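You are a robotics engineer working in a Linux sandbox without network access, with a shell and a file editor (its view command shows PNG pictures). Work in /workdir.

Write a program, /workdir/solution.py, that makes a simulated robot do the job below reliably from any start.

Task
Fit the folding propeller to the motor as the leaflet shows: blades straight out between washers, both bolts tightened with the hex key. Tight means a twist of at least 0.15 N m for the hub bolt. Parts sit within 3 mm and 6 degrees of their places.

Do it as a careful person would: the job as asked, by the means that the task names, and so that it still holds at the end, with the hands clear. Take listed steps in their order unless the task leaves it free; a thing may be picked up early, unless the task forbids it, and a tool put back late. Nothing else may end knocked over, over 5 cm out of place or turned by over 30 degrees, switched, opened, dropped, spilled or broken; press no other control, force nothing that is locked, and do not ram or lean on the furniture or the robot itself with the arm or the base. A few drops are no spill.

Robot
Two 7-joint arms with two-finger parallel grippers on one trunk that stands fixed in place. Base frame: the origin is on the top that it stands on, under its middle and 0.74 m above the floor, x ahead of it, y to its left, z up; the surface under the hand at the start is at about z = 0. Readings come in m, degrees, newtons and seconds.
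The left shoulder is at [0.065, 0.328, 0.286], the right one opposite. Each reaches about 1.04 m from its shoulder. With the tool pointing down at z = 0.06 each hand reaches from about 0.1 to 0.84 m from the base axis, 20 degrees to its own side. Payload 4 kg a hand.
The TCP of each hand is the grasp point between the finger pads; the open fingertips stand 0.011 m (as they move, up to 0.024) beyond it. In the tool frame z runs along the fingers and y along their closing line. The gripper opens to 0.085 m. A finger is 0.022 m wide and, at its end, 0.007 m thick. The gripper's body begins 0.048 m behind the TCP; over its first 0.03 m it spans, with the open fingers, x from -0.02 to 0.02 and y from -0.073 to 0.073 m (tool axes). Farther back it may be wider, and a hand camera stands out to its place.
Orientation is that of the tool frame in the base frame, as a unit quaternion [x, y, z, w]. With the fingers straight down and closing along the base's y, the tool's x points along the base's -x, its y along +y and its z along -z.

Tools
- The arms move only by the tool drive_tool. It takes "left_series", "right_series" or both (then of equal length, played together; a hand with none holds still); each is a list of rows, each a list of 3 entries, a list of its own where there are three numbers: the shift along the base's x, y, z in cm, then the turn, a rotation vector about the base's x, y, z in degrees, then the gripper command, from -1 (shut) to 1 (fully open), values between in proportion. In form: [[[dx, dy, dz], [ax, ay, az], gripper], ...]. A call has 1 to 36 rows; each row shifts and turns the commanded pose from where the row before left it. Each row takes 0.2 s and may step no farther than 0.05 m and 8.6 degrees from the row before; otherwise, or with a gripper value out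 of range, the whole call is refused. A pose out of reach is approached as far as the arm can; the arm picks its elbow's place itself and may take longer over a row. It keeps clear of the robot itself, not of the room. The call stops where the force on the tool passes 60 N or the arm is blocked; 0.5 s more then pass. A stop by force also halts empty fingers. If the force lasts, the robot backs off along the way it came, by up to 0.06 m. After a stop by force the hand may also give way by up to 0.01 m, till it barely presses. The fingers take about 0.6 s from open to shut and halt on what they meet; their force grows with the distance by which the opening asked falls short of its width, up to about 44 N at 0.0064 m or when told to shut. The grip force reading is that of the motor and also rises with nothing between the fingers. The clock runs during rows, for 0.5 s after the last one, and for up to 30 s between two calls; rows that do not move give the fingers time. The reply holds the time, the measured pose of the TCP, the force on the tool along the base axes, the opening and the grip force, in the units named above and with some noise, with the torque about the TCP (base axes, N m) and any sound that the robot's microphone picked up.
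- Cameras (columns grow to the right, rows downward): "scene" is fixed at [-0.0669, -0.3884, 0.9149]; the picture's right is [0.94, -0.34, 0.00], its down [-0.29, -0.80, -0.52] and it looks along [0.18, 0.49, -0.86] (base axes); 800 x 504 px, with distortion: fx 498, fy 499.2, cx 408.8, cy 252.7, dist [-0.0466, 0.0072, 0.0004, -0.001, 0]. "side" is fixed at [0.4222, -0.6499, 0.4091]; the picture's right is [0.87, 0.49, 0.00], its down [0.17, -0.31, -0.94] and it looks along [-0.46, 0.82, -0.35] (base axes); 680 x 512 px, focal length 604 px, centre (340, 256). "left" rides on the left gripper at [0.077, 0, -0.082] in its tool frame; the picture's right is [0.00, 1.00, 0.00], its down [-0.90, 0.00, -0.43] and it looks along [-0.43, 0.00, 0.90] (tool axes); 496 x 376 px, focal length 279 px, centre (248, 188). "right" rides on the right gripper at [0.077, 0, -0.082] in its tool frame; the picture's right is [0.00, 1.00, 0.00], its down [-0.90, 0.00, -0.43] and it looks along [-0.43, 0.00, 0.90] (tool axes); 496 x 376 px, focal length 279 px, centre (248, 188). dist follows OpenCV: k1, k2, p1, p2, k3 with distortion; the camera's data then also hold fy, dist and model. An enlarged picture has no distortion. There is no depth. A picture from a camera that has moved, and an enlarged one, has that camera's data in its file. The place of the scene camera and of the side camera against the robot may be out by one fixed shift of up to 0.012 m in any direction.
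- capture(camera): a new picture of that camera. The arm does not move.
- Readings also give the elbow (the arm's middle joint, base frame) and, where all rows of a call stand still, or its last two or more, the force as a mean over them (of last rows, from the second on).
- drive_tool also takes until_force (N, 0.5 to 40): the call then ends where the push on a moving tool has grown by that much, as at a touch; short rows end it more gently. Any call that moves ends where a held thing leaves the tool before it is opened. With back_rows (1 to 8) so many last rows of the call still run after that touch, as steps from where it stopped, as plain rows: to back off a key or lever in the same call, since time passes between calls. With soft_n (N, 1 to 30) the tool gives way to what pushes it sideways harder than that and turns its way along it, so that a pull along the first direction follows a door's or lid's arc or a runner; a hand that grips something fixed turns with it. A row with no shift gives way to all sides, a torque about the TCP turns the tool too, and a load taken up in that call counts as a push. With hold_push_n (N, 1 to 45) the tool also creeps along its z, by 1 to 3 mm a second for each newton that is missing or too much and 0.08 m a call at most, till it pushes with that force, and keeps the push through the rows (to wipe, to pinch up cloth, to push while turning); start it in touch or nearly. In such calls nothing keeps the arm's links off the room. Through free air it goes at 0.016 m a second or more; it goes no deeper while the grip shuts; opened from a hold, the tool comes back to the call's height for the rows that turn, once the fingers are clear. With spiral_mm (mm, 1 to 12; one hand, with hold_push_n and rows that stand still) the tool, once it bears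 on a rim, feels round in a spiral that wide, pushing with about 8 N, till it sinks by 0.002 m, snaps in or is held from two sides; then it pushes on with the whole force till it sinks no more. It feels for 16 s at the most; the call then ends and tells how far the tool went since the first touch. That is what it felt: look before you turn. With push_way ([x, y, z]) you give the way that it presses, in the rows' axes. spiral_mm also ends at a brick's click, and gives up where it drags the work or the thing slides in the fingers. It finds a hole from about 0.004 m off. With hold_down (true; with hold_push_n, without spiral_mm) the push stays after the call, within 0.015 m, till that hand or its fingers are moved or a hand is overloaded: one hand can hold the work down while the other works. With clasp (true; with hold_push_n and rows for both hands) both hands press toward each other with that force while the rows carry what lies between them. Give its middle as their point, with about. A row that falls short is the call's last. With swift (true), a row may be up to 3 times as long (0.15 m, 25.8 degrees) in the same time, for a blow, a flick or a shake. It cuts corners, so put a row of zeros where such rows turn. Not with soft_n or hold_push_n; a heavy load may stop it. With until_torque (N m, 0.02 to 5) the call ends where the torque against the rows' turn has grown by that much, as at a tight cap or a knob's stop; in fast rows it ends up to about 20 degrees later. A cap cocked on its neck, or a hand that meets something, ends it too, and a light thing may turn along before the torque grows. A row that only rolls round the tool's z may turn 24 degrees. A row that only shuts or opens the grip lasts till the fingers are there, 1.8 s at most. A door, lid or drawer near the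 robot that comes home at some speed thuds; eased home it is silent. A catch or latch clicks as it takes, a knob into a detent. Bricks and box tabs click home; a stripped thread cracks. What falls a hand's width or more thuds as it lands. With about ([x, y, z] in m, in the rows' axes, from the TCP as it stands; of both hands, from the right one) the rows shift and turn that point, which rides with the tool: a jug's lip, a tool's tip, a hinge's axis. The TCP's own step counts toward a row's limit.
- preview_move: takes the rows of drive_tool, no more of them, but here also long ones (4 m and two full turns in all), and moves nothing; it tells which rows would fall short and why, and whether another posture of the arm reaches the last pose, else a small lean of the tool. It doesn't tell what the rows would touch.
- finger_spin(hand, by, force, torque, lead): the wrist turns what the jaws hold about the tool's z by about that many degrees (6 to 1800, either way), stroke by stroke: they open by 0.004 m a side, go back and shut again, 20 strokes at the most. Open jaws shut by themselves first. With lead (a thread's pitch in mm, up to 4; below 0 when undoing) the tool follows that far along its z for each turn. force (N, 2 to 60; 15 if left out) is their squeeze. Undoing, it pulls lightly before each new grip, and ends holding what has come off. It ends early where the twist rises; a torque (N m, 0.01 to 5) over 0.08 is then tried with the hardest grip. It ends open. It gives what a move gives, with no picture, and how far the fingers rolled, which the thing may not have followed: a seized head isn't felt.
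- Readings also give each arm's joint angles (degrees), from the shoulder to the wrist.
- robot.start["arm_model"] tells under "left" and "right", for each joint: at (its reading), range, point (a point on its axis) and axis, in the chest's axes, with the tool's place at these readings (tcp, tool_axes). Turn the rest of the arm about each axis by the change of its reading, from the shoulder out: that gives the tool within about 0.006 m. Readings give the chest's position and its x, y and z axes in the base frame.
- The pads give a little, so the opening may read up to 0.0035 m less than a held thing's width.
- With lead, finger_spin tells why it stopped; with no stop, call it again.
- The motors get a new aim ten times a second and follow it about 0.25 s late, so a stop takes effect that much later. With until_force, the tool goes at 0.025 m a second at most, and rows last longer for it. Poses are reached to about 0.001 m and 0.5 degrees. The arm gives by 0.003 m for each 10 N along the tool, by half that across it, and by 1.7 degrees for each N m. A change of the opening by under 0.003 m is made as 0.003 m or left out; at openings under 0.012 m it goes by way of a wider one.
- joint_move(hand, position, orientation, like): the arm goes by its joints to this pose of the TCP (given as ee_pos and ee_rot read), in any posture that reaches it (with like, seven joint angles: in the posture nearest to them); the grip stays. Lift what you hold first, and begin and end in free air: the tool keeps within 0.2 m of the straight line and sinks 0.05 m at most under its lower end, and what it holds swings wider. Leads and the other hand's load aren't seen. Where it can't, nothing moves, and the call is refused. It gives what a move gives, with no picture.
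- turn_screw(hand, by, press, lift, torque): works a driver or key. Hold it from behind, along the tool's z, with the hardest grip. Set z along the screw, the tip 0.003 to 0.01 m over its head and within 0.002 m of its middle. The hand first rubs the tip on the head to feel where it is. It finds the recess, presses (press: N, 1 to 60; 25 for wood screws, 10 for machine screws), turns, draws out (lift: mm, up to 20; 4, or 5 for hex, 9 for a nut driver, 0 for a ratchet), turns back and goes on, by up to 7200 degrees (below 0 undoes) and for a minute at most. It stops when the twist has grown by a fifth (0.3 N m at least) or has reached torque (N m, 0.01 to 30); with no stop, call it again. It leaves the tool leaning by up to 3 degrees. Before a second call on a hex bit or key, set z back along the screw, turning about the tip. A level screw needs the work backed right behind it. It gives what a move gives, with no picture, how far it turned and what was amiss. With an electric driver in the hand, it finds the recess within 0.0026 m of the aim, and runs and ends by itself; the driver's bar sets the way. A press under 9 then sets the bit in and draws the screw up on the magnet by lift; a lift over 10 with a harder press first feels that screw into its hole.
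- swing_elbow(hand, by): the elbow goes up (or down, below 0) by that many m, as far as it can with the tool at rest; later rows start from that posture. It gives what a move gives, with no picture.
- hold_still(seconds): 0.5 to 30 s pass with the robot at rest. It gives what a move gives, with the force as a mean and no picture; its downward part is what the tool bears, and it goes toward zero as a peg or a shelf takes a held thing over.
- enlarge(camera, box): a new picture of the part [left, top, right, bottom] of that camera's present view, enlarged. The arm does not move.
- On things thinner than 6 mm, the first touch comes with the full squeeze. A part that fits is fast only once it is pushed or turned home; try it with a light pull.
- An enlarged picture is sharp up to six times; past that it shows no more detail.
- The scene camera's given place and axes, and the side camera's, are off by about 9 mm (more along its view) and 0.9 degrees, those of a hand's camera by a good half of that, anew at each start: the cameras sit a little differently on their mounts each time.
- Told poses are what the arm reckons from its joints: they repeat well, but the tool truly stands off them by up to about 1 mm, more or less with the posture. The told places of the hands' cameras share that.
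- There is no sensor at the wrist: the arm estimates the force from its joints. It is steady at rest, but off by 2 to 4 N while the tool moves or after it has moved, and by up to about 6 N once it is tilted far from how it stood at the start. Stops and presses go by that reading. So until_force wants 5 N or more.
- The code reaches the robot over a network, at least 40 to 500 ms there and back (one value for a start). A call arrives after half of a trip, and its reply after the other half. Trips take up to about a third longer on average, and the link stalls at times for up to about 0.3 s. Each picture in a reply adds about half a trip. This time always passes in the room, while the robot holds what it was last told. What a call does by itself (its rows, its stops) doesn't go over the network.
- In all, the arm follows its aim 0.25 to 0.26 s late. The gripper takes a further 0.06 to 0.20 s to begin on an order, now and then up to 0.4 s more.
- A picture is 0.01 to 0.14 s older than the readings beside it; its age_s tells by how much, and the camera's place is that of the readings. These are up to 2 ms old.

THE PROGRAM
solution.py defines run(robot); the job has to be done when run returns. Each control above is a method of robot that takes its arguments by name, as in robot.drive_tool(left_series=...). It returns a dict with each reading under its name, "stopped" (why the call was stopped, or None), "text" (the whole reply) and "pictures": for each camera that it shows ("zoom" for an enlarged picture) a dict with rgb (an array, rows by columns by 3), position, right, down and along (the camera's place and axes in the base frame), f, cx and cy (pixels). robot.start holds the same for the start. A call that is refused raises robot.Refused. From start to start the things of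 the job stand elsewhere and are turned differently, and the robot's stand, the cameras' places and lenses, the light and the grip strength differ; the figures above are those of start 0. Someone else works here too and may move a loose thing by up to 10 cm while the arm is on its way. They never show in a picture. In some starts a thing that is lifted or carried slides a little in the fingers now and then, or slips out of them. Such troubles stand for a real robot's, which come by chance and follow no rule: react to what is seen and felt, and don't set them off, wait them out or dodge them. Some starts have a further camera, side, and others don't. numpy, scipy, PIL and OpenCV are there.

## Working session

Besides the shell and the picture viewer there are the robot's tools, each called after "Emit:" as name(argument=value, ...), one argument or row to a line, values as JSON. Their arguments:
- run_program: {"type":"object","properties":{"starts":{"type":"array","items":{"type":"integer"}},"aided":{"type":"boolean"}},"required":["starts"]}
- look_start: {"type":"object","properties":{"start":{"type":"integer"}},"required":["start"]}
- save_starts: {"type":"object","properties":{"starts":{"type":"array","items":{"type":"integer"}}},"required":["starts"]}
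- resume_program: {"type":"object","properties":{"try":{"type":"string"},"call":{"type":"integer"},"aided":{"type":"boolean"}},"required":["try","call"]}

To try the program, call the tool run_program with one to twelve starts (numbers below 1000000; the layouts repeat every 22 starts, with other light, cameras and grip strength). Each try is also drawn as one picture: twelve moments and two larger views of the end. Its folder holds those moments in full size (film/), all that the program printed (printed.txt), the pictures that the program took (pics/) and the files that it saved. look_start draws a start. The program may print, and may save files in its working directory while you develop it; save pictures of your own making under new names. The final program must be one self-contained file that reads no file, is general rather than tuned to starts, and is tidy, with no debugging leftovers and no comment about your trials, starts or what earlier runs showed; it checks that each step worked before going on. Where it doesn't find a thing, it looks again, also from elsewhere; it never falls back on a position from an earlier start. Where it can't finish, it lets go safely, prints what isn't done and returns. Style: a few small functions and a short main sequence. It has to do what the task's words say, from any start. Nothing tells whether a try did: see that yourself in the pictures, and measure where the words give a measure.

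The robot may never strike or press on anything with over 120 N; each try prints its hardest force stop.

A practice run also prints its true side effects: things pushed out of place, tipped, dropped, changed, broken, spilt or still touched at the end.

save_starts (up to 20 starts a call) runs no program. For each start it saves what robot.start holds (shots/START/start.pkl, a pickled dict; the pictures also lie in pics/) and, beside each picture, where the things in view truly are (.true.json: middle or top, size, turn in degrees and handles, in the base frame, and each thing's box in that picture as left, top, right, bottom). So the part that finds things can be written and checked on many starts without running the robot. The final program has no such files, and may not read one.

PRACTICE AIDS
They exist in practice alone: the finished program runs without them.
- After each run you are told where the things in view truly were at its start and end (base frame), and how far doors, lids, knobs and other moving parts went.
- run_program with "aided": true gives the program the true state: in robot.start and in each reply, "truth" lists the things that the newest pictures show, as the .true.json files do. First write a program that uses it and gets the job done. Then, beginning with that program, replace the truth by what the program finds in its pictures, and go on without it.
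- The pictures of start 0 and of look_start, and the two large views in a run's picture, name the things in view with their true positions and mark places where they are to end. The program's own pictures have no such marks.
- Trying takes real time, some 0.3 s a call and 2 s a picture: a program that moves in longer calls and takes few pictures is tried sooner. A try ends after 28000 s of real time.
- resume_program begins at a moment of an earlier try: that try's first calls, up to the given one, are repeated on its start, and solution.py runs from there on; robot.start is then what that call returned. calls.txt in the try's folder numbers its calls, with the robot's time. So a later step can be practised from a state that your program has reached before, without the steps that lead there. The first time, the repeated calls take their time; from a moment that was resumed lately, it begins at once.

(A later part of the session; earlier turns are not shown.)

```bash
cd /workdir; cat dev/src/g_finding.py dev/src/i_key.py
```

```text
# ---------------------------------------------------------------- finding

LOOKOUTS = [[(190, 600, 480), (190, 130, 480)], [(300, 260, 480), (60, 560, 500), (70, 110, 520)]]    # for the left arm
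FLAT = (6, 6, 0.2, 0.05, 0.05, 4)       # the doubt in the pose of a thing that lies on a known level


def lookout(room, arm, place):
    """The best posture that has the arm's camera look down from a place, between its merit and the arm. Or None."""
    space, options = Space(room, arm, 15), []
    for yaw, lean in product(range(0, 360, 45), (0, -12)):
        bonus = 3 * arm.busy + lean / 4 - 6 * np.sqrt(np.sin(np.radians(yaw / 2)))
        found = postures_for(space, [at(*place, yaw) @ pointing_down(25.6 + lean) @ at(*-arm.mount[:3, 3])], OPEN)
        options += [(merit + bonus - effort(posture, arm.joints) / 2, posture, arm) for merit, posture in found]
    return finest(options)


def outlooks(room, near=None):
    """Takes a camera to one lookout after another, first to those round a place. Yields its arm at each."""
    close = [] if near is None else [(room.arms, at(*near[:2]) @ (*p, 1)) for p in ((0, 0, 300), *circle(90, 330, corners=4))]
    far = [([arm], np.multiply(place, (1, side, 1)))
           for places in LOOKOUTS for arm, side in zip(room.arms, (1, -1)) for place in places]
    for arms, place in close + far:
        if found := finest(lookout(room, arm, place[:3]) for arm in arms):
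            _, posture, arm = found
            arm.jaws(OPEN)
            travel(room, arm, posture)
            yield arm


def masked(room, view):
    view.hand += room.robot_solids()
    return view


def doubt_in(shape, T):
    """The doubt in the pose of a thing at rest. Where it is level, its height and slant are known."""
    level = min(slant(T), abs(slant(T) - slant(LYING.get(shape, at())))) < 1
    turn = 4 if shape.spins is not ROUND else 10 if slant(T) > 30 and shape is BOLT else 0.01
    return (*FLAT[:5], turn) if level else (6, 6, 2, 4, 4, turn)


def laid_out(view, shape, poses, mark, pixel, solids, steps):
    """The poses on the bare table, each shifted so that the pixel shows the thing's mark.

    They rest on the solids there, but not on those that stand higher over them than a step.
    """
    level, found = view.sample(view.cover(solids, 0), pixel[None, None].round()).item(), {}
    for T, step in product(poses, steps):
        S = at(z=level) @ T
        for _ in range(2):
            ceiling = put(S, shape.points)[:, 2].min() + step
            S = at(*(view.ground(pixel, put(S, mark)[2]) - put(T, mark))[:2]) @ T
            S = rested(put(S, shape.points), [solid for solid in solids if solid[:, 2].max() < ceiling]) @ S
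        found[S.round(2).tobytes()] = S
    return list(found.values())


def blobs(room, view, shape):
    """The middles of the patches of a shape's first colour that are as large as a fingernail and not accounted for."""
    colour, marks = shape.paint[0]
    known = view.cover([solid for thing in room.every(shape) for solid in thing.solids()])
    _, _, stats, middles = cv2.connectedComponentsWithStats((view.colours[colour] * (known == 0)).astype(np.uint8))
    for pixel, area in zip(middles[1:], stats[1:, 4]):
        place = view.ground(pixel, marks[0, 2])
        if 150 < area / view.scale(place) ** 2 < 4000 and room.on_table(place):
            yield pixel


def painted_things(room, views, shape, solids=()):
    """The poses at which the views show a painted shape, on the table or on the solids, the clearest first."""
    turns, mark, fits = [at(z=TRAY_TOP * (shape is KEY), yaw=yaw) for yaw in range(0, 360, 3)], shape.paint[0][1].mean(0), []
    for view, pixel in [(view, pixel) for view in views for pixel in blobs(room, view, shape)]:
        poses = laid_out(view, shape, turns, mark, pixel, solids, (14, 70) if solids else (0,))
        if agreement(views, shape, np.array(poses)).max() > 0.65:
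            score, T = best_painted(views, shape, poses, 3)
            fit = max((match(view, shape, [T], 5, doubt_in(shape, T)) for view in views),
                      key=lambda fit: fit.quality * min(fit.seen, 100))
            if score > 0.75 and fit.quality > 0.6:
                fits.append((score + fit.quality, fit.pose))
    return [T for _, T in sorted(fits, key=lambda fit: -fit[0])]


def find_leaflet(room, views):
    """The leaflet stands behind the motor, on the side to which the tray has the key."""
    behind = at(*room.the(RIG).pose[:3, 3], heading(room.the(TRAY).pose[:, 0]))
    poses = [behind @ at(*DICE.uniform((40, -220, 0, -35), (320, 220, 0, 35))) for _ in range(20000)]
    score, T = best_painted(views, LEAFLET, poses, 14)
    return [T] if score > 0.7 else []


def table_outline(views):
    """The corners of the green top, as far as the views show it."""
    pixels = [np.argwhere(cv2.erode(view.colours["green"], np.ones((7, 7))))[::7, ::-1] for view in views]
    return cv2.convexHull(np.float32([view.ground(p, 0)[:2] for view, some in zip(views, pixels) for p in some]))


def survey(room):
    """Looks the table over from above, till all the large things are found."""
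    large, views = (RIG, TRAY, KEY, BLADE, PLATE), []
    for arm in outlooks(room):
        views.append(masked(room, arm.snap()))
        if len(views) < 4:
            continue
        room.table = table_outline(views)
        for shape in filter(room.lacks, large):
            room.add(shape, painted_things(room, views, shape))
        if room.every(RIG) and room.every(TRAY) and room.lacks(LEAFLET):
            room.add(LEAFLET, find_leaflet(room, views))
        if not any(map(room.lacks, (*large, LEAFLET))):
            break
    if any(map(room.lacks, (RIG, TRAY, LEAFLET))):
        raise Trouble("the motor, the tray and the leaflet are not all to be seen")
    room.unknown = 45.0


def spots(view, mask, size):
    """The pixels where something of about this size is whiter than its ground, the plainest first."""
    span, white = size * view.scale(view.ground(view.centre, 0)), view.rgb.min(2)
    odd = cv2.subtract(white, cv2.medianBlur(white, 2 * int(1.2 * span) + 1)).astype(np.float32)
    odd = cv2.GaussianBlur(odd * (mask == 0), (0, 0), span / 3)
    peaks = np.argwhere((odd == cv2.dilate(odd, np.ones((int(span / 1.5),) * 2))) & (odd > 2))
    return sorted(peaks[:, ::-1].astype(float), key=lambda p: -odd[int(p[1]), int(p[0])])[:8]


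def is_empty(view, sleeve):
    """An empty sleeve shows its black bore."""
    top = sleeve @ at(z=SLEEVE_TOP - TRAY_TOP)
    inside = view.brightness(put(top, np.vstack([circle(radius, 0) for radius in (1, 2, 3, 4)])))
    return np.percentile(inside, 20) < 0.65 * np.median(view.brightness(put(top, circle(12, 0))))


def likeness(view, shape, fit, mask):
    """How surely a fit shows a washer or a bolt: both are lighter than the ground round them."""
    light, shade = (np.median(view.brightness(put(fit.pose, marks))) for _, marks in shape.paint)
    lighter, in_sight = min(light / shade - 1, 0.5), view.shows(put(fit.pose, shape.points), mask).mean()
    return (min(fit.quality, 0.35 + 1.5 * lighter) + lighter / 4) * min(1, in_sight / 0.8)


def stray_fit(view, shape, pixel, solids):
    """The likeliest pose in which a washer or a bolt has come to rest about a pixel, after its likeness."""
    if shape is BOLT:
        poses = [at(yaw=yaw) @ BOLT_LYING for yaw in range(0, 360, 10)]
    else:
        poses = [at()] + [at(yaw=yaw) @ pose((0, 0, 5.6), (0, 22, 0)) for yaw in ROUND[::3]]
    poses = laid_out(view, shape, poses, shape.points.mean(0), pixel, solids, (2, 14))
    mask = view.cover(view.hand + [solid for solid in solids if solid[:, 2].max() > poses[0][2, 3] + 7])
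    trials = sorted((slide(view, shape, T, mask, 7) for T in poses), key=lambda trial: -trial[0])
    fits = [refine(view, shape, T, mask, doubt_in(shape, T)) for _, T in trials[:8]]
    return max(((likeness(view, shape, fit, mask) + 0.06 * (slant(fit.pose) < 1), fit.pose) for fit in fits), key=lambda f: f[0])


def small_things(room, arm, view, shape):
    """Yields the poses of the washers or bolts that an enlarged view shows: the seated ones, then the stray ones."""
    seats = [room.the(TRAY).pose @ T for T in (PEGS if shape is WASHER else SLEEVES)]
    seats += [plate.pose @ T for plate in room.every(PLATE) for T in HOLES if plate.step and shape is BOLT]
    for seat in seats:
        fit = match(view, shape, [seat], 3, FLAT)
        if fit.quality > 0.75 and fit.seen > 20 and (shape is WASHER or not is_empty(view, seat)):
            yield fit.pose
    known = [solid for other in (WASHER, BOLT, LEAFLET) for thing in room.every(other) for solid in thing.solids()]
    pixels = spots(view, view.cover(view.hand + known), 30 if shape is WASHER else 18)
    strays = [stray_fit(view, shape, pixel, room.solids()) for pixel in pixels if room.on_table(view.ground(pixel, 5))]
    for sure, T in sorted(strays, key=lambda stray: -stray[0]):
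        if sure > 0.5:
            place = Thing(shape, T).middle()
            close = arm.zoom(place, 40)
            sure, T = stray_fit(close, shape, close.project(place), room.solids())
            if sure > 0.6:
                yield T


def search(room, shape, near):
    """Looks for the lacking things of a shape, first about a place, then all over the table."""
    for arm in outlooks(room, near):
        whole = masked(room, arm.snap())
        if shape in (WASHER, BOLT):
            for tile in sorted(product((-1, 0, 1), repeat=2), key=norm):
                place = whole.ground(whole.centre + tile * whole.size / 3, 0) if any(tile) else near
                if room.lacks(shape) and room.on_table(place, -60):
                    room.add(shape, small_things(room, arm, masked(room, arm.zoom(place, 115)), shape))
        elif shape is KEY:
            room.add(KEY, painted_things(room, [whole], KEY))
            room.add(KEY, [T @ KEY_LYING for T in painted_things(room, [whole], FALLEN_KEY, room.solids())])
        else:
            room.add(shape, painted_things(room, [whole], shape, room.solids()))
        if not room.lacks(shape):
            return
    raise Trouble(f"a {shape.name} is nowhere to be seen")


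def survey_tray(room):
    """Measures the tray from close by, and finds the washers and bolts."""
    tray = room.the(TRAY)
    arm = next(outlooks(room, put(tray.pose, (-85, 0, 0))))
    view = masked(room, arm.zoom(put(tray.pose, (-85, 0, TRAY_TOP)), 115))
    fit = match(view, TRAY, [tray.pose], 12, FLAT)
    if fit.quality > 0.6:
        tray.pose = fit.pose
    for shape in (WASHER, BOLT):
        room.add(shape, small_things(room, arm, view, shape))
    for shape in filter(room.lacks, COUNT):
        search(room, shape, tray.middle())


# ---------------------------------------------------------------- key work

SOCKET = 4.8        # depth of the hexagon in a bolt's head
PLAY = 8.0          # how far the key turns from the middle of the hexagon before it drives
TWIST = 0.45        # N m; three times what is asked, since the arm reads a twist only roughly

Sweep = namedtuple("Sweep", "merit angle pose posture")     # pose: the key's at the start of a stroke


def widest_sweep(space, bolt, stop):
    """The widest clockwise stroke that the hand can make with the key on a bolt's head, or None."""
    keys = [at(*bolt.pose[:3, 3]) @ at(z=BOLT_LONG - SOCKET - 4, yaw=-yaw) for yaw in ROUND]
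    tools = [T @ inv(stop.grasp.in_hand) for T in keys]
    free = [bool(postures_for(space, [T], stop.grasp.width)) for T in tools]
    for angle in (180, 120, 60):
        sweeps = []
        for first in range(len(ROUND)):
            run = np.arange(first, first + angle // 15 + 2) % len(ROUND)
            poses = [at(z=RISE / 2) @ tools[first]] + [tools[i] for i in (*run[::2], run[-1])]
            for merit, posture in postures_for(space, poses, stop.grasp.width) if all(free[i] for i in run) else ():
                if merit > -7 - space.room.setbacks:
                    sweeps.append(Sweep(merit - effort(posture, stop.posture) - 900 / angle, angle, keys[first], posture))
        if sweeps:
            return finest(sweeps)
    return None


def plan_key(room, bolts):
    """A stop at which to take the key, and the sweep for each of the bolts (None where there is none)."""
    key, plans = room.the(KEY), []
    for arm, grip in product(room.arms, grasps(KEY, key.pose, key.pose)):
        space = Space(room, arm, without=key)
        if stop := finest(stops_at(space, KEY, key.pose, grip)):
            sweeps = [widest_sweep(space, bolt, stop) for bolt in bolts]
            if any(sweeps):
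                plans.append((stop.merit + sum(sweep.merit if sweep else -100 for sweep in sweeps), stop, sweeps))
    if not plans:
        raise Trouble("neither arm can work the key")
    return finest(plans)[1:]


def turn_key(arm, axis, *marks, **options):
    """Takes the key through marks of yaw and height about an upright axis. Tells whether it was stopped."""
    now = inv(axis) @ arm.aim @ arm.in_hand
    z, yaw, tools = now[2, 3], marks[0][0] + (heading(now[:, 0]) - marks[0][0] + 160) % 360 - 160, [arm.aim]
    for next_yaw, next_z in marks:
        count = int(max(abs(next_yaw - yaw) / 8, abs(next_z - z) / 4)) + 1
        tools += [axis @ at(0, 0, *mark) @ inv(arm.in_hand) for mark in np.linspace((z, yaw), (next_z, next_yaw), count + 1)[1:]]
        yaw, z = next_yaw, next_z
    return bool(arm.drive([step_between(a, b) for a, b in zip(tools, tools[1:])], **options))


def touch(arm, place, start, depth):
    """Lowers the key's tip at a place, from the height start, till it touches. Gives the height that it comes to."""
    arm.bring(place @ at(z=start))
    feel_down(arm, depth)
    return arm.held[2, 3]


def bears_twist(arm, axis, idle):
    """Turns on by small steps, and tells whether the bolt comes to hold against the whole twist."""
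    yaw, z = heading((inv(axis) @ arm.held)[:, 0]), arm.held[2, 3]
    for turned in range(3, 25, 3):
        turn_key(arm, axis, (yaw - turned, z))
        twist = abs(arm.moment[2] - idle)
        if twist > TWIST:
            break
    turn_key(arm, axis, (yaw + PLAY / 2, z))
    return twist > TWIST


def find_head(room, arm, bolt, sweep):
    """Finds a bolt by eye and by touch. Gives its axis, and the heights of the plate and of its head."""
    plate = room.the(PLATE)
    seat, floor = seat_on(plate, sweep.pose), plate.pose[2, 3] + PLATE_THICK
    travel(room, arm, sweep.posture)
    line_up(room, arm, plate, at(z=14) @ seat)
    axis, above = plate.pose @ seat, floor + 20
    inward, axis[2, 3] = (plate.pose - axis)[:2, 3] / POST, 0
    short = floor - touch(arm, at(*15 * inward) @ axis, above, 28)
    sight = (arm.held - arm.tool @ arm.mount)[:3, 3]        # the tip was seen along this line, and is now felt on it
    arm.in_hand = inv(arm.tool) @ at(*sight * short / sight[2]) @ arm.held
    arm.rise_to(arm.tool[2, 3] + 20)
    top = touch(arm, at(*4.5 * inward) @ axis, above, 15)
    arm.rise_to(arm.tool[2, 3] + above - top)
    arm.bring(axis @ at(7, 0, above))
    view = arm.zoom(put(axis, (0, 0, top)), 18)
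    head = match(view, HEAD, [axis @ at(z=top)], 7, (2, 2, 0.05, 0.01, 0.01, 0.01), arm.part.solids())
    if head.quality < 0.6:
        raise Lost(bolt)
    return at(*(head.pose - axis)[:2, 3]) @ axis, floor, top


def tighten(arm, angle, axis, floor, top):
    """Drives one bolt home stroke by stroke. Tells whether it is down on the plate and tight."""
    lowest, misses = floor + BOLT_LONG - SHANK - SOCKET, 0
    for _ in range(60 if top > floor + 6 else 0):
        aim = axis @ at(*PECKS[misses])
        z, idle = touch(arm, aim, top + 2, SOCKET + 5), arm.moment[2]
        if z < max(lowest, top - SOCKET) - 2 or misses == 20:
            break
        if top - z > 0.6:
            inside, off_aim = top - z > 3, (inv(aim) @ arm.held)[:2, 3]
            if turn_key(arm, aim, (-angle - PLAY, z + 0.3 if inside else z - 2.2), until_torque=TWIST):
                return bears_twist(arm, aim, idle) and arm.held[2, 3] < lowest + 1.5
            if not inside:
                feel_down(arm, 4)
                z = arm.held[2, 3]
            if top - z > 3:
                top, axis, misses = z + SOCKET - angle / 360 * PITCH, aim @ at(*off_aim / 2), -1
            turn_key(arm, axis, (-angle, z + 0.3), (-angle, top + 3), (0, top + 3))
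        else:
            arm.bring(aim @ at(z=top + 3))
        misses += 1
    return False


def key_round(room, step):
    """Takes the key, tightens those of the loose bolts that it can, and puts it back."""
    key, loose = room.the(KEY), [bolt for bolt in room.every(BOLT) if not bolt.tight]
    stop, sweeps = plan_key(room, loose)
    arm, home = stop.arm, pick(room, key, stop)
    try:
        for bolt, sweep in zip(loose, sweeps):
            for _ in range(4 if sweep else 0):
                try:
                    bolt.tight = tighten(arm, sweep.angle, *find_head(room, arm, bolt, sweep))
                finally:
                    arm.rise_to((at(z=RISE / 2) @ sweep.pose @ inv(stop.grasp.in_hand))[2, 3])
                if bolt.tight:
                    break
    finally:
        if arm.part:
            set_down(room, home)
            check_seat(room, key, step)
```

```bash
cd /workdir; sed -n 100,300p runs/049_start7/trace.txt | cut -c1-190 | grep -v -E "^\[[0-9]+\] (feel|match)" | head -120
```

```text
[233]    #43 look_again bolt q0.99 n121 [-0.6  0.1  0.2 -0.  -0.   0. ] TRUE-seen [ 0.2  0.  -0.2] yaw -29.4 tilt 0.0
[233] STEP 8 fit a bolt 9 t 506 cpu 29
[233]  pick bolt r m-1.6 t25 yaw37 at [147. 132.  11.] w 13 23.0
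[243]    #44 stray bolt 0.94 f1212 [148. 133.  12.] slant 90 head -143 TRUE-seen [-0.8 -0.7  0.5] yaw -2.4 tilt 90.0
[246]    feel False short -0.7 F [ 0. -0.  1.] 
[248]    gap 12.1
[248]  set r m-1.6 t25 yaw-178 at [231.  11.   6.]
[249] STOPPED joint_move stopped (right hand): the held thing left the tool; the commanded pose is now the measured one
[249] TEXT heard: thud
[249] !! in travel : a bolt is lost
[249] search bolt [157. 112.  68.]
[253]    #45 small_things bolt q1.00 n57 [ 1.3 -0.9 -0.   0.  -0.  -1.8] TRUE-seen [-1.9 26.9 -4.9] yaw 47.8 tilt 60.0
[253]    #46 small_things bolt q0.92 n60 [ 1.4  0.9 -0.  -0.  -0.  -0.6] TRUE-seen [-2.  75.  -4.9] yaw 46.6 tilt 60.0
[253]    #47 stray bolt 0.50 f381 [270. 150.  11.] slant 90 head -103 TRUE-seen [-114.2   10.9   -1.4] yaw -14.3 tilt 60.0
[253]    #48 stray bolt 0.81 f381 [148. 157.  11.] slant 90 head -47 TRUE-seen [-1.   1.5 -1.4] yaw -87.6 tilt 60.0
[253]    #49 stray bolt 0.54 f381 [ 99. -69.  16.] slant 90 head 80 TRUE-seen [  44.2 -163.4   62.5] yaw 7.5 tilt 0.0
[254]    #50 stray bolt 0.63 f1355 [149. 157.  11.] slant 90 head -49 TRUE-seen [-1.2  1.5 -1.4] yaw -76.4 tilt 60.0
[254] found [157. 148.  11.] slant 90 TRUE-seen [-1.2  1.5 -1.4] yaw -76.4 tilt 60.0
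[254] STEP 9 fit a bolt 9 t 545 cpu 35
[254]  pick bolt r m-4.4 t-5 yaw-139 at [149. 157.  11.] w 20.0 30.0
[258]    #51 stray bolt 0.78 f1310 [150. 161.  11.] slant 90 head -69 TRUE-seen [ 0.3 -0.4 -1.4] yaw -62.5 tilt 60.0
[258] !! in pick : the bolt has moved
[258] STEP 10 fit a bolt 9 t 562 cpu 37
[258]  pick bolt l m-7.3 t-35 yaw111 at [150. 161.  11.] w 13 23
[268]    #52 stray bolt 1.11 f980 [157. 144.  11.] slant 121 head 102 TRUE-seen [-1.1 -1.2  4.4] yaw -39.2 tilt 60.0
[268] !! in pick : the bolt has moved
[268] STEP 11 fit a bolt 9 t 585 cpu 38
[268]  drag bolt right [155. 154.   4.] [ 0. 60.  0.] tilt 30
[279]    feel True short 15.8 F [-1.  0.  0.] 
[282] !! in fit_part : a bolt is lost
[282] search bolt [155. 214.   4.]
[286]    #53 small_things bolt q0.52 n83 [ 0.5  1.2 -0.   0.  -0.   0.6] TRUE-seen [-2.1 24.7 -5.9] yaw 43.4 tilt 58.0
[286]    #54 small_things bolt q0.56 n62 [ 0.5  2.1 -0.  -0.  -0.  -0.1] TRUE-seen [-2.1 73.9 -5.9] yaw 44.1 tilt 58.0
[286]    #55 stray bolt 0.80 f483 [148. 160.  11.] slant 90 head -56 TRUE-seen [-0.1 -0.8 -2.4] yaw 89.9 tilt 58.0
[287]    #56 stray bolt 0.68 f1355 [148. 161.  11.] slant 90 head -57 TRUE-seen [ 0.  -1.2 -2.5] yaw -35.3 tilt 58.0
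[287] found [154. 150.  11.] slant 90 TRUE-seen [ 0.  -1.2 -2.5] yaw -35.3 tilt 58.0
[287] STEP 12 fit a bolt 9 t 628 cpu 47
[287]  pick bolt l m-5.8 t-35 yaw123 at [148. 161.  11.] w 13 23
[296]    #57 stray bolt 0.89 f979 [147. 160.   6.] slant 65 head -55 TRUE-seen [ 0.5 -1.8 -1. ] yaw -58.0 tilt 58.0
[296] !! in pick : the bolt has moved
[296] STEP 13 fit a bolt 9 t 653 cpu 49
[296]  pick bolt r m-7.1 t-15 yaw127 at [147. 160.   6.] w 13 23
[306]    #58 stray bolt 1.04 f1181 [147. 160.   4.] slant 61 head -54 TRUE-seen [ 0.9 -1.4  0.2] yaw -59.7 tilt 58.0
[309]    feel False short 0.5 F [-2. -0.  3.] 
[311]    gap 12.8
[311]  set r m-8.1 t50 yaw-0 at [155. 125.   6.]
[319]    aside 20
[321]    #59 line_up bores q0.89 n46 [ 0.6  0.4  0.   0.  -0.   0. ] 
[322]    #60 check_hold bolt q0.74 n81 [ 0.9  0.7 -0.  -0.  -0.1 -0. ] TRUE-seen [-0.5  0.1  0.7] yaw -82.7 tilt 3.0
[324]    feel False short -0.5 F [-0. -0. -0.] z 5.0
[328]    #61 look_again bolt q0.97 n122 [-0.7  0.  -0.1 -0.  -0.  -0. ] TRUE-seen [0.5 0.6 0.2] yaw -82.0 tilt 0.0
[328] STEP 14 fit a bolt 9 t 719 cpu 53
[328]  pick bolt l m-2.4 t25 yaw-30 at [155. 125.   5.] w 13 25.0
[337]    #62 look_again bolt q0.91 n121 [-0.   0.1 -0.1  0.   0.   0. ] TRUE-seen [0.5 0.4 0.2] yaw -82.0 tilt 0.0
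[340]    feel False short -0.3 F [ 1. -0.  1.] 
[342]    gap 13.2
[342]  set l m-1.7 t25 yaw-16 at [ 145. -277.   68.]
[344]    aside 20
[346]    #63 line_up clamp plate q0.91 n152 [-0.1 -0.4 -0.  -0.  -0.   0.4] TRUE-seen [0.  0.5 0. ] yaw 0.2 tilt 0.0
[347]    #64 check_hold bolt q0.83 n88 [ 0.1 -0.   0.   0.  -0.  -0. ] TRUE-seen [ 0.4 -0.2 -0.1] yaw -52.3 tilt 0.0
[349]    feel False short 1.6 F [2. 2. 5.] z 68.6
[353]    #65 look_again bolt q0.98 n122 [ 0.2  0.6  0.2 -0.   0.  -0. ] TRUE-seen [-0.  -0.1 -0.2] yaw -50.8 tilt 0.0
[353] STEP 15 tighten a bolt 10 t 769 cpu 54
[353]  pick hex key l m-10.3 t-25 yaw90 at [ 94. 100.   5.] w 18 30.0
[356]    #66 look_again hex key q0.45 n140 [-4.5 -0.5  0.  -0.   0.   1.5] TRUE-seen [ 4.2  0.4 -0. ] yaw 4.7 tilt 2.0
[356] !! in pick : a hex key is lost
[356] search hex key [ 94. 100. 100.]
[360] found [ 92.  99. 100.] slant 0 TRUE-seen [2.2 0.7 0. ] yaw 0.5 tilt 2.0
[360] STEP 16 put the key in its tube 10 t 792 cpu 59
[360]  pick hex key l m-9.4 t-15 yaw96 at [92. 99.  5.] w 18 30.0
[364]    #67 look_again hex key q0.94 n134 [ 0.   0.1  0.   0.   0.  -0. ] TRUE-seen [2.1 0.6 0. ] yaw 0.5 tilt 2.0
[367]    feel False short 0.1 F [1. 0. 2.] 
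[369]    gap 18.0
[369]  set l m-9.9 t-15 yaw90 at [ 95. 100.   5.]
[372]    #68 line_up bores q0.98 n44 [ 0.5 -0.5  0.  -0.  -0.  -0. ] 
[379]    #69 check_hold hex key q0.94 n96 [  2.8 -29.   -3.3 -14.8  -1.1  -0.6] TRUE-seen [0.4 0.2 0.6] yaw -0.3 tilt 2.0
[381]    feel True short 1.2 F [-1.  0.  3.] z 5.1
[385]    #70 look_again hex key q0.82 n133 [ 1.   2.9 -0.1 -0.   0.  -0.3] TRUE-seen [-0.6 -1.8  0.2] yaw 0.5 tilt 2.0
[385] STEP 17 tighten a bolt 10 t 832 cpu 60
[385]  pick hex key l m-12.2 t-25 yaw90 at [ 97. 103.   5.] w 18 30.0
[387]    #71 look_again hex key q0.74 n138 [ 0.1  0.4 -0.1 -0.   0.   0. ] TRUE-seen [-0.7 -2.2  0.3] yaw 0.5 tilt 2.0
[390]    feel False short -0.2 F [-0.  1.  3.] 
[392]    gap 18.0
[398]    #72 line_up clamp plate q0.93 n112 [-0.   0.1 -0.   0.   0.  -0.2] TRUE-seen [0.  0.4 0. ] yaw 0.5 tilt 0.0
[405]    #73 check_hold hex key q0.90 n106 [ 1.3 32.5 -2.6 16.4 -0.6  0. ] TRUE-seen [-0.7  0.8 -0. ] yaw 0.3 tilt 2.0
[407]    feel True short 7.9 F [ 1. -2.  2.] z 74.9
[407]       off [ 0.7 -0.7] at [ 144.3 -239. ] sl 0.3
[410]    feel True short 8.7 F [1. 0. 2.] z 88.7
[410]       off [ 0.9 -0.4] at [ 144.8 -228.7] sl 0.2
[413]    #74 find_head bolt head q1.00 n71 [-0.1  0.5  0.  -0.   0.  -0. ] 
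[413]  tighten 120 [ 145.1 -222.9] floor 75.0 top 88.7
[415]    feel True short 8.0 F [2. 0. 2.] z 88.9
[415]       off [ 0.1 -0.2] at [ 144.9 -222.9] sl 0.2
[418]    feel True short 6.7 F [1. 0. 2.] z 87.6
[418]       off [1.3 0.2] at [ 145.2 -224.1] sl 0.4
[419]    turn False yaw -128 z 86.5 M 0.08 F [-0. -1.  4.] gap 18.0
[420]    feel False short 2.5 F [-0.  0.  6.] z 83.9
[423]    feel False short 3.3 F [ 2. -0.  5.] z 83.8
[423]       off [0.8 0.2] at [ 145.3 -224.3] sl 0.0
[424]    turn False yaw -128 z 84.0 M 0.14 F [-0.  4. -3.] gap 18.0
[427]    feel True short 10.5 F [2. 0. 2.] z 90.9
[427]       off [-0.  -0.4] at [ 144.8 -223.9] sl 0.3
[430]    feel True short 10.5 F [ 2. -1.  1.] z 90.9
[430]       off [ 0.1 -0.3] at [ 144.9 -224. ] sl 0.3
[433]    feel True short 10.5 F [ 1. -1. -1.] z 90.9
[433]       off [ 0.1 -0.2] at [ 145.1 -224.8] sl 0.3
[436]    feel True short 10.6 F [ 2. -0. -0.] z 91.0
[436]       off [-0.5 -0.3] at [ 145.7 -223.8] sl 0.3
[439]    feel True short 10.3 F [ 2.  0. -0.] z 90.7
[439]       off [-0.2 -0.1] at [ 145.9 -223.2] sl 0.3
[442]    feel True short 10.6 F [ 2. -1.  1.] z 91.0
[442]       off [-0.  -0.6] at [ 144.7 -222.9] sl 0.3
[445]    feel True short 10.6 F [ 1. -0.  1.] z 91.0
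[445]       off [-0.3  0.1] at [ 144.6 -223.1] sl 0.3
[448]    feel True short 10.4 F [ 1. -1.  1.] z 90.8
[448]       off [-0.3 -0.1] at [ 144.4 -224. ] sl 0.3
[451]    feel True short 10.5 F [0. 0. 1.] z 90.9
[451]       off [-0.1 -0.7] at [ 144.6 -225.5] sl 0.3
[454]    feel True short 10.4 F [0. 0. 2.] z 90.8
[454]       off [-0.1 -0.5] at [ 145.7 -225.3] sl 0.3
```

```bash
cd /workdir; sed -n 243,275p runs/049_start7/trace.txt | cut -c1-190; cat dev/src/d_arms.py dev/src/e_room.py
```

```text
[488]       off [ 0.6 -0.1] at [ 144.2 -226.1] sl 0.1
[491]    feel True short 9.9 F [2. 1. 1.] z 90.3
[491]       off [ 0.5 -0.6] at [ 144.6 -227.1] sl 0.1
[491]  tight False
[495]    #75 line_up clamp plate q0.97 n113 [ 0.3 -0.  -0.   0.   0.   0.1] TRUE-seen [-0.3  0.4  0. ] yaw 0.4 tilt 0.0
[502]    #76 check_hold hex key q0.81 n95 [-0.6 12.6 -2.5  6.6  0.6  0.6] TRUE-seen [-0.2  8.4 -2.9] yaw -1.0 tilt 1.0
[504]    feel True short 17.2 F [0. 1. 3.] z 84.1
[504]       off [ 0.6 -0.2] at [ 145.2 -239. ] sl 0.2
[507]    feel False short -1.1 F [1. 0. 2.] z 78.9
[507]       off [ 0.1 -0.5] at [ 144.9 -228. ] sl 0.2
[510]    #77 find_head bolt head q0.50 n60 [ 0.2 -3.6  0.  -0.  -0.  -0. ] 
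[511]  set l m-12.2 t-25 yaw90 at [ 97. 103.   5.]
[520]    #78 line_up bores q0.63 n41 [-0.5 -0.5  0.   0.   0.   0. ] 
[527]    #79 check_hold hex key q0.75 n109 [ -0.2 -41.5  -2.9 -17.6   0.4  -0.7] TRUE-seen [ 0.4 -4.4  2.4] yaw 0.1 tilt 5.0
[529]    feel True short 39.0 F [ 1. -0.  2.] z 42.7
[532]    #80 line_up bores q0.71 n41 [ 0.2 -0.2 -0.   0.   0.   0. ] 
[539]    #81 check_hold hex key q0.98 n107 [ -0.4 -37.9  -1.3 -16.9   0.3  -0.1] TRUE-seen [-0.4 -0.4  0.2] yaw -0.2 tilt 2.0
[541]    feel True short 1.4 F [-1.  1.  3.] z 5.1
[545]    #82 look_again hex key q0.80 n136 [-0.1 -0.  -0.   0.   0.  -0.3] TRUE-seen [-0.2 -0.2  0.3] yaw -0.3 tilt 0.0
[545] !! in key_round : a bolt is lost
[545] search bolt [ 145. -223.   80.]
[549]    #83 small_things bolt q1.00 n70 [-0.4  0.5  0.1  0.  -0.   0.1] TRUE-seen [-0.1 -0.1 -1. ] yaw -30.7 tilt 0.0
[549] found [ 145. -223.   80.] slant 0 TRUE-seen [-0.1 -0.1 -1. ] yaw -30.7 tilt 0.0
[549] STEP 18 fit a bolt 8 t 1083 cpu 66
[549]  pick bolt l m-1.0 t25 yaw120 at [ 145. -223.   68.] w 13 25.0
[553]    #84 look_again bolt q1.00 n122 [-0.4 -0.5  0.2 -0.  -0.  -0. ] TRUE-seen [ 0.2  0.4 -1.2] yaw -30.7 tilt 0.0
[556]    feel False short -0.9 F [ 2. -0.  1.] 
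[558] STOPPED drive_tool stopped in row 4 (left hand): the held thing left the tool; the commanded pose is now the measured one
[558] !! in pick : a bolt is lost
[558] search bolt [ 145. -225.  113.]
[563]    #85 small_things bolt q1.00 n59 [-0.4  0.5  0.   0.  -0.  -0.1] TRUE-seen [-0.1 -0.1 -1. ] yaw -30.5 tilt 0.0
[563] found [ 145. -223.   80.] slant 0 TRUE-seen [-0.1 -0.1 -1. ] yaw -30.5 tilt 0.0
[563] STEP 19 fit a bolt 8 t 1116 cpu 67
# ---------------------------------------------------------------- arms

OPEN = 85.0
PARKED = np.array([32.0, -32, 95, 75, -25, 95, 0])      # upper arm leaning away from the work


def camera_pose(picture):
    T = np.eye(4)
    T[:3, :3] = Rotation.from_matrix(np.c_[picture["right"], picture["down"], picture["along"]]).as_matrix()
    T[:3, 3] = 1000 * np.asarray(picture["position"])
    return T


class Chain:
    """Forward and inverse kinematics of one arm."""

    def __init__(self, start, side):
        model, chest = start["arm_model"][side], 1000 * np.array(start["chest position"])
        self.read_at, self.limits = np.array(model["at"]), np.array(model["range"])
        self.pivots = 1000 * np.array(model["point"]) + chest
        self.axes = np.array(model["axis"]) / norm(model["axis"], axis=1)[:, None]
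        self.tool = pose(1000 * np.array(model["tcp"]) + chest,
                         Rotation.from_matrix(np.transpose(model["tool_axes"])).as_rotvec(degrees=True))
        (self.upright,), (pivots,), (axes,) = self.forward(np.zeros((1, 7)))
        self.senses = np.sign(axes.sum(1))
        self.shoulder = np.r_[pivots[0, :2], pivots[1, 2]]
        self.lengths = np.diff([*pivots[[1, 3, 5], 2], self.upright[2, 3]])

    def forward(self, postures):
        """Tool poses, joint places and joint axes for rows of joint angles."""
        T, pivots, axes = np.tile(np.eye(4), (len(postures), 1, 1)), [], []
        for pivot, axis, angles in zip(self.pivots, self.axes, (postures - self.read_at).T):
            pivots.append(T[:, :3, :3] @ pivot + T[:, :3, 3])
            axes.append(T[:, :3, :3] @ axis)
            T[:, :3, :3] = T[:, :3, :3] @ rotations(axis, angles)
            T[:, :3, 3] = pivots[-1] - T[:, :3, :3] @ pivot
        return T @ self.tool, np.stack(pivots, 1), np.stack(axes, 1)

    def postures(self, T, swivels=np.arange(-75, 76, 15)):
        """Joint angles that reach T, for each elbow swivel and branch, or None beyond reach."""
        upper, fore, hand = self.lengths
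        wrist = T[:3, 3] - hand * T[:3, 2] - self.shoulder
        line = wrist / norm(wrist)
        foot = (upper ** 2 - fore ** 2 + wrist @ wrist) / (2 * norm(wrist))
        if abs(foot) >= upper:
            return None
        up = np.array([-1e-3, 0, 1]) - line[2] * line
        elbow = foot * line + np.sqrt(upper ** 2 - foot ** 2) * rotations(line, swivels) @ (up / norm(up))
        y, z, rows = (0, 1, 0), (0, 0, 1), []
        for front in (1, -1):
            q1, q2 = heading(front * elbow.T), front * np.degrees(np.arccos((elbow[:, 2] / upper).clip(-1, 1)))
            R = rotations(z, q1) @ rotations(y, q2)
            forearm = np.einsum("nji,nj->in", R, wrist - elbow)
            q3, q4 = heading(forearm), np.degrees(np.arctan2(norm(forearm[:2], axis=0), forearm[2]))
            W = (R @ rotations(z, q3) @ rotations(y, q4)).transpose(0, 2, 1) @ T[:3, :3] @ self.upright[:3, :3].T
            for bend in (1, -1):
                q6 = bend * np.degrees(np.arccos(W[:, 2, 2].clip(-1, 1)))
                rows.append(np.c_[q1, q2, q3, q4, heading(bend * W[:, :2, 2].T), q6,
                                  heading(bend * (W[:, 2, :2] * (-1, 1)).T)])
        return self.polished(np.vstack(rows) * self.senses, T)

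    def polished(self, postures, T, steps=2):
        """Newton steps from postures that nearly reach the pose T, or each its own."""
        for _ in range(steps):
            tools, pivots, axes = self.forward(postures)
            turn = np.cross(tools[:, :3, :3], T[..., :3, :3], axis=-2).sum(2) / 2
            error = np.c_[(T[..., :3, 3] - tools[:, :3, 3]) / 300, turn]
            slope = np.dstack([np.cross(axes, tools[:, None, :3, 3] - pivots) / 300, axes])
            pull = np.linalg.solve(slope.transpose(0, 2, 1) @ slope + 1e-3 * np.eye(6), error[..., None])
            postures = postures + np.degrees(slope @ pull)[..., 0]
        return (postures + 180) % 360 - 180

    def slack(self, postures):
        """How far each posture is from the nearest end of a joint."""
        return np.minimum(postures - self.limits[:, 0], self.limits[:, 1] - postures).min(-1)

    def column(self):
        """Balls for the base and shoulder, which never move."""
        x, y, z = self.shoulder
        return np.vstack([beads((x, y, 0), (x, y, z), 47), beads((x - 35, y, 20), (x - 35, y, 70), 33)])

    def links(self, pivots):
        """Balls for the upper arm (the first eight) and the forearm, for each set of joint places."""
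        upper = np.linspace(pivots[:, 1], pivots[:, 3], 9, axis=1)[:, 1:]
        fore = np.linspace(pivots[:, 3], pivots[:, 5], 8, axis=1)[:, 1:]
        radii = np.r_[56, 52, 48, 48, 48, 48, 52, 60, 52, 46, 42, 42, 42, 44, 48]
        return np.dstack([np.hstack([upper, fore]), np.tile(radii, (len(pivots), 1))])

    def balls(self, posture):
        """Balls round the whole arm and its hand."""
        (tool,), pivots, _ = self.forward(posture[None])
        wrist, middle, tip = put(tool, [(0, 0, -self.lengths[2]), (25, 0, -130), (0, 0, -10)])
        return np.vstack([self.column(), self.links(pivots)[0], beads(wrist, middle, 50), beads(middle, tip, 85)])


class Arm:
    """One arm with its gripper and camera."""

    def __init__(self, robot, side):
        self.robot, self.side, self.chain = robot, side, Chain(robot.start, side)
        self.grip = 1.0
        self.part, self.in_hand = None, None        # what it holds, and its pose in the tool's frame
        self.least_gap = 0.0                        # fingers closer than this have lost it
        self.note(robot.start)
        self.aim = self.tool                        # the commanded pose
        self.mount = inv(self.tool) @ camera_pose(robot.start["pictures"][side])

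    @property
    def busy(self):
        return bool(np.abs(self.joints - PARKED).max() > 12)

    @property
    def held(self):
        """The pose of what the hand holds."""
        return self.tool @ self.in_hand

    def note(self, reply):
        def read(name):
            return np.array(reply[f"{self.side}_{name}"], float)

        self.tool = pose(1000 * read("ee_pos"), Rotation.from_quat(read("ee_rot")).as_rotvec(degrees=True))
        self.joints, self.gap = read("joint angles"), 1000 * read("finger_gap")
        self.force, self.moment = read("ft_force"), read("moment")

    def call(self, control, path=(), **arguments):
        """Runs a control that commands the poses of a path. Gives why it was stopped, or None."""
        reply = getattr(self.robot, control)(**arguments)
        self.note(reply)
        stopped, path = reply["stopped"], [self.aim, *path]
        self.aim = min(path, key=self.miss) if stopped else path[-1]
        if self.miss(self.aim) > 4 or stopped and "measured" in stopped:
            self.aim = self.tool
        if self.part:
            self.part.pose = self.held
            if self.gap < self.least_gap:
                lost, self.part = self.part, None
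                raise Lost(lost)
        return stopped

    def miss(self, T):
        return norm(step_between(self.tool, T) * (1, 1, 1, 2, 2, 2))

    def drive(self, steps, **options):
        steps = np.array(steps, float)
        rows = [[(step[:3] / 10).tolist(), step[3:].tolist(), self.grip] for step in steps]
        path = accumulate(np.repeat(steps / 10, 10, axis=0), nudged, initial=self.aim)
        return self.call("drive_tool", path, **{f"{self.side}_series": rows}, **options)

    def move(self, T, stride=12.0, **options):
        """Goes straight to the pose T, by at most stride mm in each row."""
        step = step_between(self.aim, T)
        count = min(36, int(max(norm(step[:3]) / stride, norm(step[3:]) / 5)) + 1)
        return self.drive([step / count] * count, **options)

    def bring(self, T, **options):
        """Takes what the hand holds straight to the pose T."""
        return self.move(T @ inv(self.in_hand), **options)

    def rise_to(self, z):
        self.move(at(z=max(0, z - self.aim[2, 3])) @ self.aim)

    def swing(self, posture):
        T = self.chain.forward(posture[None])[0][0]
        return self.call("joint_move", [T], hand=self.side, position=(T[:3, 3] / 1000).tolist(),
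                         orientation=Rotation.from_matrix(T[:3, :3]).as_quat().tolist(), like=posture.tolist())

    def jaws(self, gap):
        grip = float(np.clip(2 * gap / OPEN - 1, -1, 1))
        if grip != self.grip:
            self.grip = grip
            self.drive([np.zeros(6)])

    def view(self, picture):
        view = View(picture, self.tool @ self.mount)
        view.hand = [put(self.tool, solid) for solid in finger_solids(self.gap)]
        return view

    def snap(self):
        return self.view(self.robot.capture(camera=self.side)["pictures"][self.side])

    def zoom(self, points, margin):
        """An enlarged picture of what lies within a margin of one or more points."""
        whole, points = self.wide_view, np.reshape(points, (-1, 3))
        whole.camera = self.tool @ self.mount
        pixels = whole.project(points)
        share = (np.ptp(pixels, axis=0) + 2 * margin * whole.scale(points.mean(0))) / whole.size
        half = whole.size / 2 * np.clip(share.max(), 0.17, 0.99)
        middle = np.clip((pixels.min(0) + pixels.max(0)) / 2, half, whole.size - half)
        box = np.r_[middle - half, middle + half].round().astype(int).tolist()
        return self.view(self.robot.enlarge(camera=self.side, box=box)["pictures"]["zoom"])

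    def calibrate(self):
        """Finds how the camera really sits on the hand, from how it sees the finger pads."""
        self.wide_view, told = self.snap(), self.mount[:3, :3]
        for gap in (66, 58, 74, 66):
            self.jaws(gap)
            self.call("hold_still", seconds=0.5)
            view = self.zoom(self.tool[:3, 3], gap / 2 + 12)
            view.hand = []
            guesses = [at(*view.camera[:3, 2] * depth) @ self.tool for depth in range(-16, 17, 2)]
            fit = match(view, pad_marks(self.gap), guesses, 20, (4, 4, 4, 0.7, 0.7, 0.7))
            self.mount = inv(fit.pose) @ view.camera
            if fit.quality > 0.85:
                return
            self.mount[:3, :3] = told
        raise Trouble(f"the {self.side} camera does not show the fingers clearly")


# ---------------------------------------------------------------- room

FAR = 25.0                  # clearances beyond this are all alike
SELF_MARGIN = 13.0          # what the robot keeps between its own parts
ZONE = (-220.0, 560.0)      # the arms stay between these x
HEADROOM = 135.0            # upper arms and forearms stay above all that lies on the table


class Thing:
    """A shape at a pose."""

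    def __init__(self, shape, T):
        self.shape, self.pose = shape, T
        self.step = None        # the step that has brought it to its seat
        self.tight = False

    def solids(self):
        return self.shape.placed(self.pose)

    def middle(self):
        return put(self.pose, self.shape.points.mean(0))

    def is_fallen(self):
        return self.shape in LYING and slant(self.pose) > 30

    def balls(self, margin):
        points = put(self.pose, self.shape.points)
        return np.c_[points, np.full(len(points), 20.0 if self.shape is LEAFLET else margin)]


class Room:
    """The arms, and all that is known to stand round them."""

    def __init__(self, robot):
        self.arms = [Arm(robot, "left"), Arm(robot, "right")]
        self.things = []
        self.table = None           # the corners of the top
        self.unknown = 285.0        # things not yet found may stand this high
        self.key_seat = None        # how the key stood in the tray at first
        self.setbacks = 0           # failures since the last step that worked

    def every(self, shape):
        return [thing for thing in self.things if thing.shape is shape]

    def the(self, shape):
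        return self.every(shape)[0]

    def other(self, arm):
        return self.arms[arm is self.arms[0]]

    def lacks(self, shape):
        return len(self.every(shape)) < COUNT[shape]

    def add(self, shape, poses):
        """Takes in new things at these poses, till none of that shape is lacking."""
        poses = iter(poses)
        while self.lacks(shape) and (T := next(poses, None)) is not None:
            thing = Thing(shape, T)
            if all(norm(thing.middle() - known.middle()) > 12 for known in self.every(shape)):
                self.things.append(thing)

    def solids(self, but=None):
        return [solid for thing in self.things if thing is not but for solid in thing.solids()]

    def from_edge(self, point):
        """How far a point is inside the edge of the table."""
        return cv2.pointPolygonTest(self.table, (float(point[0]), float(point[1])), True)

    def on_table(self, point, margin=-10.0):
        return self.from_edge(point) > margin

    def robot_solids(self):
        """The parts of the robot that stand on the table."""
        columns = [rod(52, 0, 330, *arm.chain.shoulder[:2]) for arm in self.arms]
        return columns + [rod(52, 0, 45), block((-120, 67), (-32, 32), (85, 112)), rod(40, 0, 90)]


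def box_clearance(T, boxes, balls, floor):
    """How far boxes in the frame T are from the balls and from a level floor."""
    lowest = (put(T, boxes[:, :3])[:, 2] - boxes[:, 3:6] @ abs(T[2, :3]) - boxes[:, 6]).min()
    balls = balls[balls[:, 2] + balls[:, 3] > lowest - FAR]
    local, sizes = (balls[:, :3] - T[:3, 3]) @ T[:3, :3], boxes[:, 3:6] + boxes[:, 6:]
    room = balls[:, 3:] + FAR
    near = ((local > (boxes[:, :3] - sizes).min(0) - room) & (local < (boxes[:, :3] + sizes).max(0) + room)).all(1)
    return min(lowest - floor, (box_distance(local[near], boxes) - balls[near, 3]).min(initial=FAR))


class Space:
    """The free space round one arm, with the other arm in a given posture."""

    def __init__(self, room, arm, margin=0.0, other=PARKED, without=None):
        self.room, self.arm, self.floor = room, arm, room.unknown if margin else 0.0
        self.known = {}     # stops that have been worked out
        robot = np.vstack([MAST, room.other(arm).chain.balls(other)]) + (0, 0, 0, SELF_MARGIN)
        things = [thing.balls(margin) for thing in room.things if thing is not without]
        self.column = arm.chain.column() + (0, 0, 0, SELF_MARGIN)
        self.balls = np.vstack([robot, self.column, *things])
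        self.tall = np.vstack([robot, *(thing.balls(margin) for thing in room.every(LEAFLET))])

    def for_hand(self, T, boxes):
        x = put(T, boxes[:, :3])[:, 0]
        return min(box_clearance(T, boxes, self.balls, self.floor), x.min() - 40 - ZONE[0], ZONE[1] - 40 - x.max())

    def for_links(self, postures, boxes):
        """For each posture, the clearance of the upper arm and the forearm."""
        tools, pivots, _ = self.arm.chain.forward(postures)
        links = self.arm.chain.links(pivots)
        middles, radii = links[..., :3], links[..., 3]

        def to_balls(balls):
            return (cdist(middles.reshape(-1, 3), balls[:, :3]) - balls[:, 3]).min(1).reshape(radii.shape)

        upper = (middles[:, :8] - tools[:, None, :3, 3]) @ tools[:, :3, :3]
        to_hand = box_distance(upper.reshape(-1, 3), boxes).reshape(-1, 8) - SELF_MARGIN
        x, z = middles[..., 0], middles[..., 2]
        around = np.minimum.reduce([to_balls(self.tall), x - ZONE[0], ZONE[1] - x, z - HEADROOM])
        return np.hstack([around - radii, to_hand - radii[:, :8], (to_balls(self.column) - radii)[:, 8:]]).min(1)

    def on_the_way(self, postures):
        """The least clearance of the arm, its hand and what it holds, over a row of postures."""
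        arm, boxes = self.arm, hand_boxes(self.arm.gap)
        least = min(self.for_links(postures, boxes).min(), arm.chain.slack(postures).min())
        tools, pivots, _ = arm.chain.forward(postures)
        for T, links in zip(tools, arm.chain.links(pivots)):
            least = min(least, self.for_hand(T, boxes))
            if arm.part:
                balls = np.vstack([self.balls, links + (0, 0, 0, SELF_MARGIN)])
                least = min(least, box_clearance(T @ arm.in_hand, arm.part.shape.boxes, balls, self.floor),
                            (self.room.from_edge(T[:, 3]) - 90) / 3)
            if least < -FAR:
                break
        return least
```

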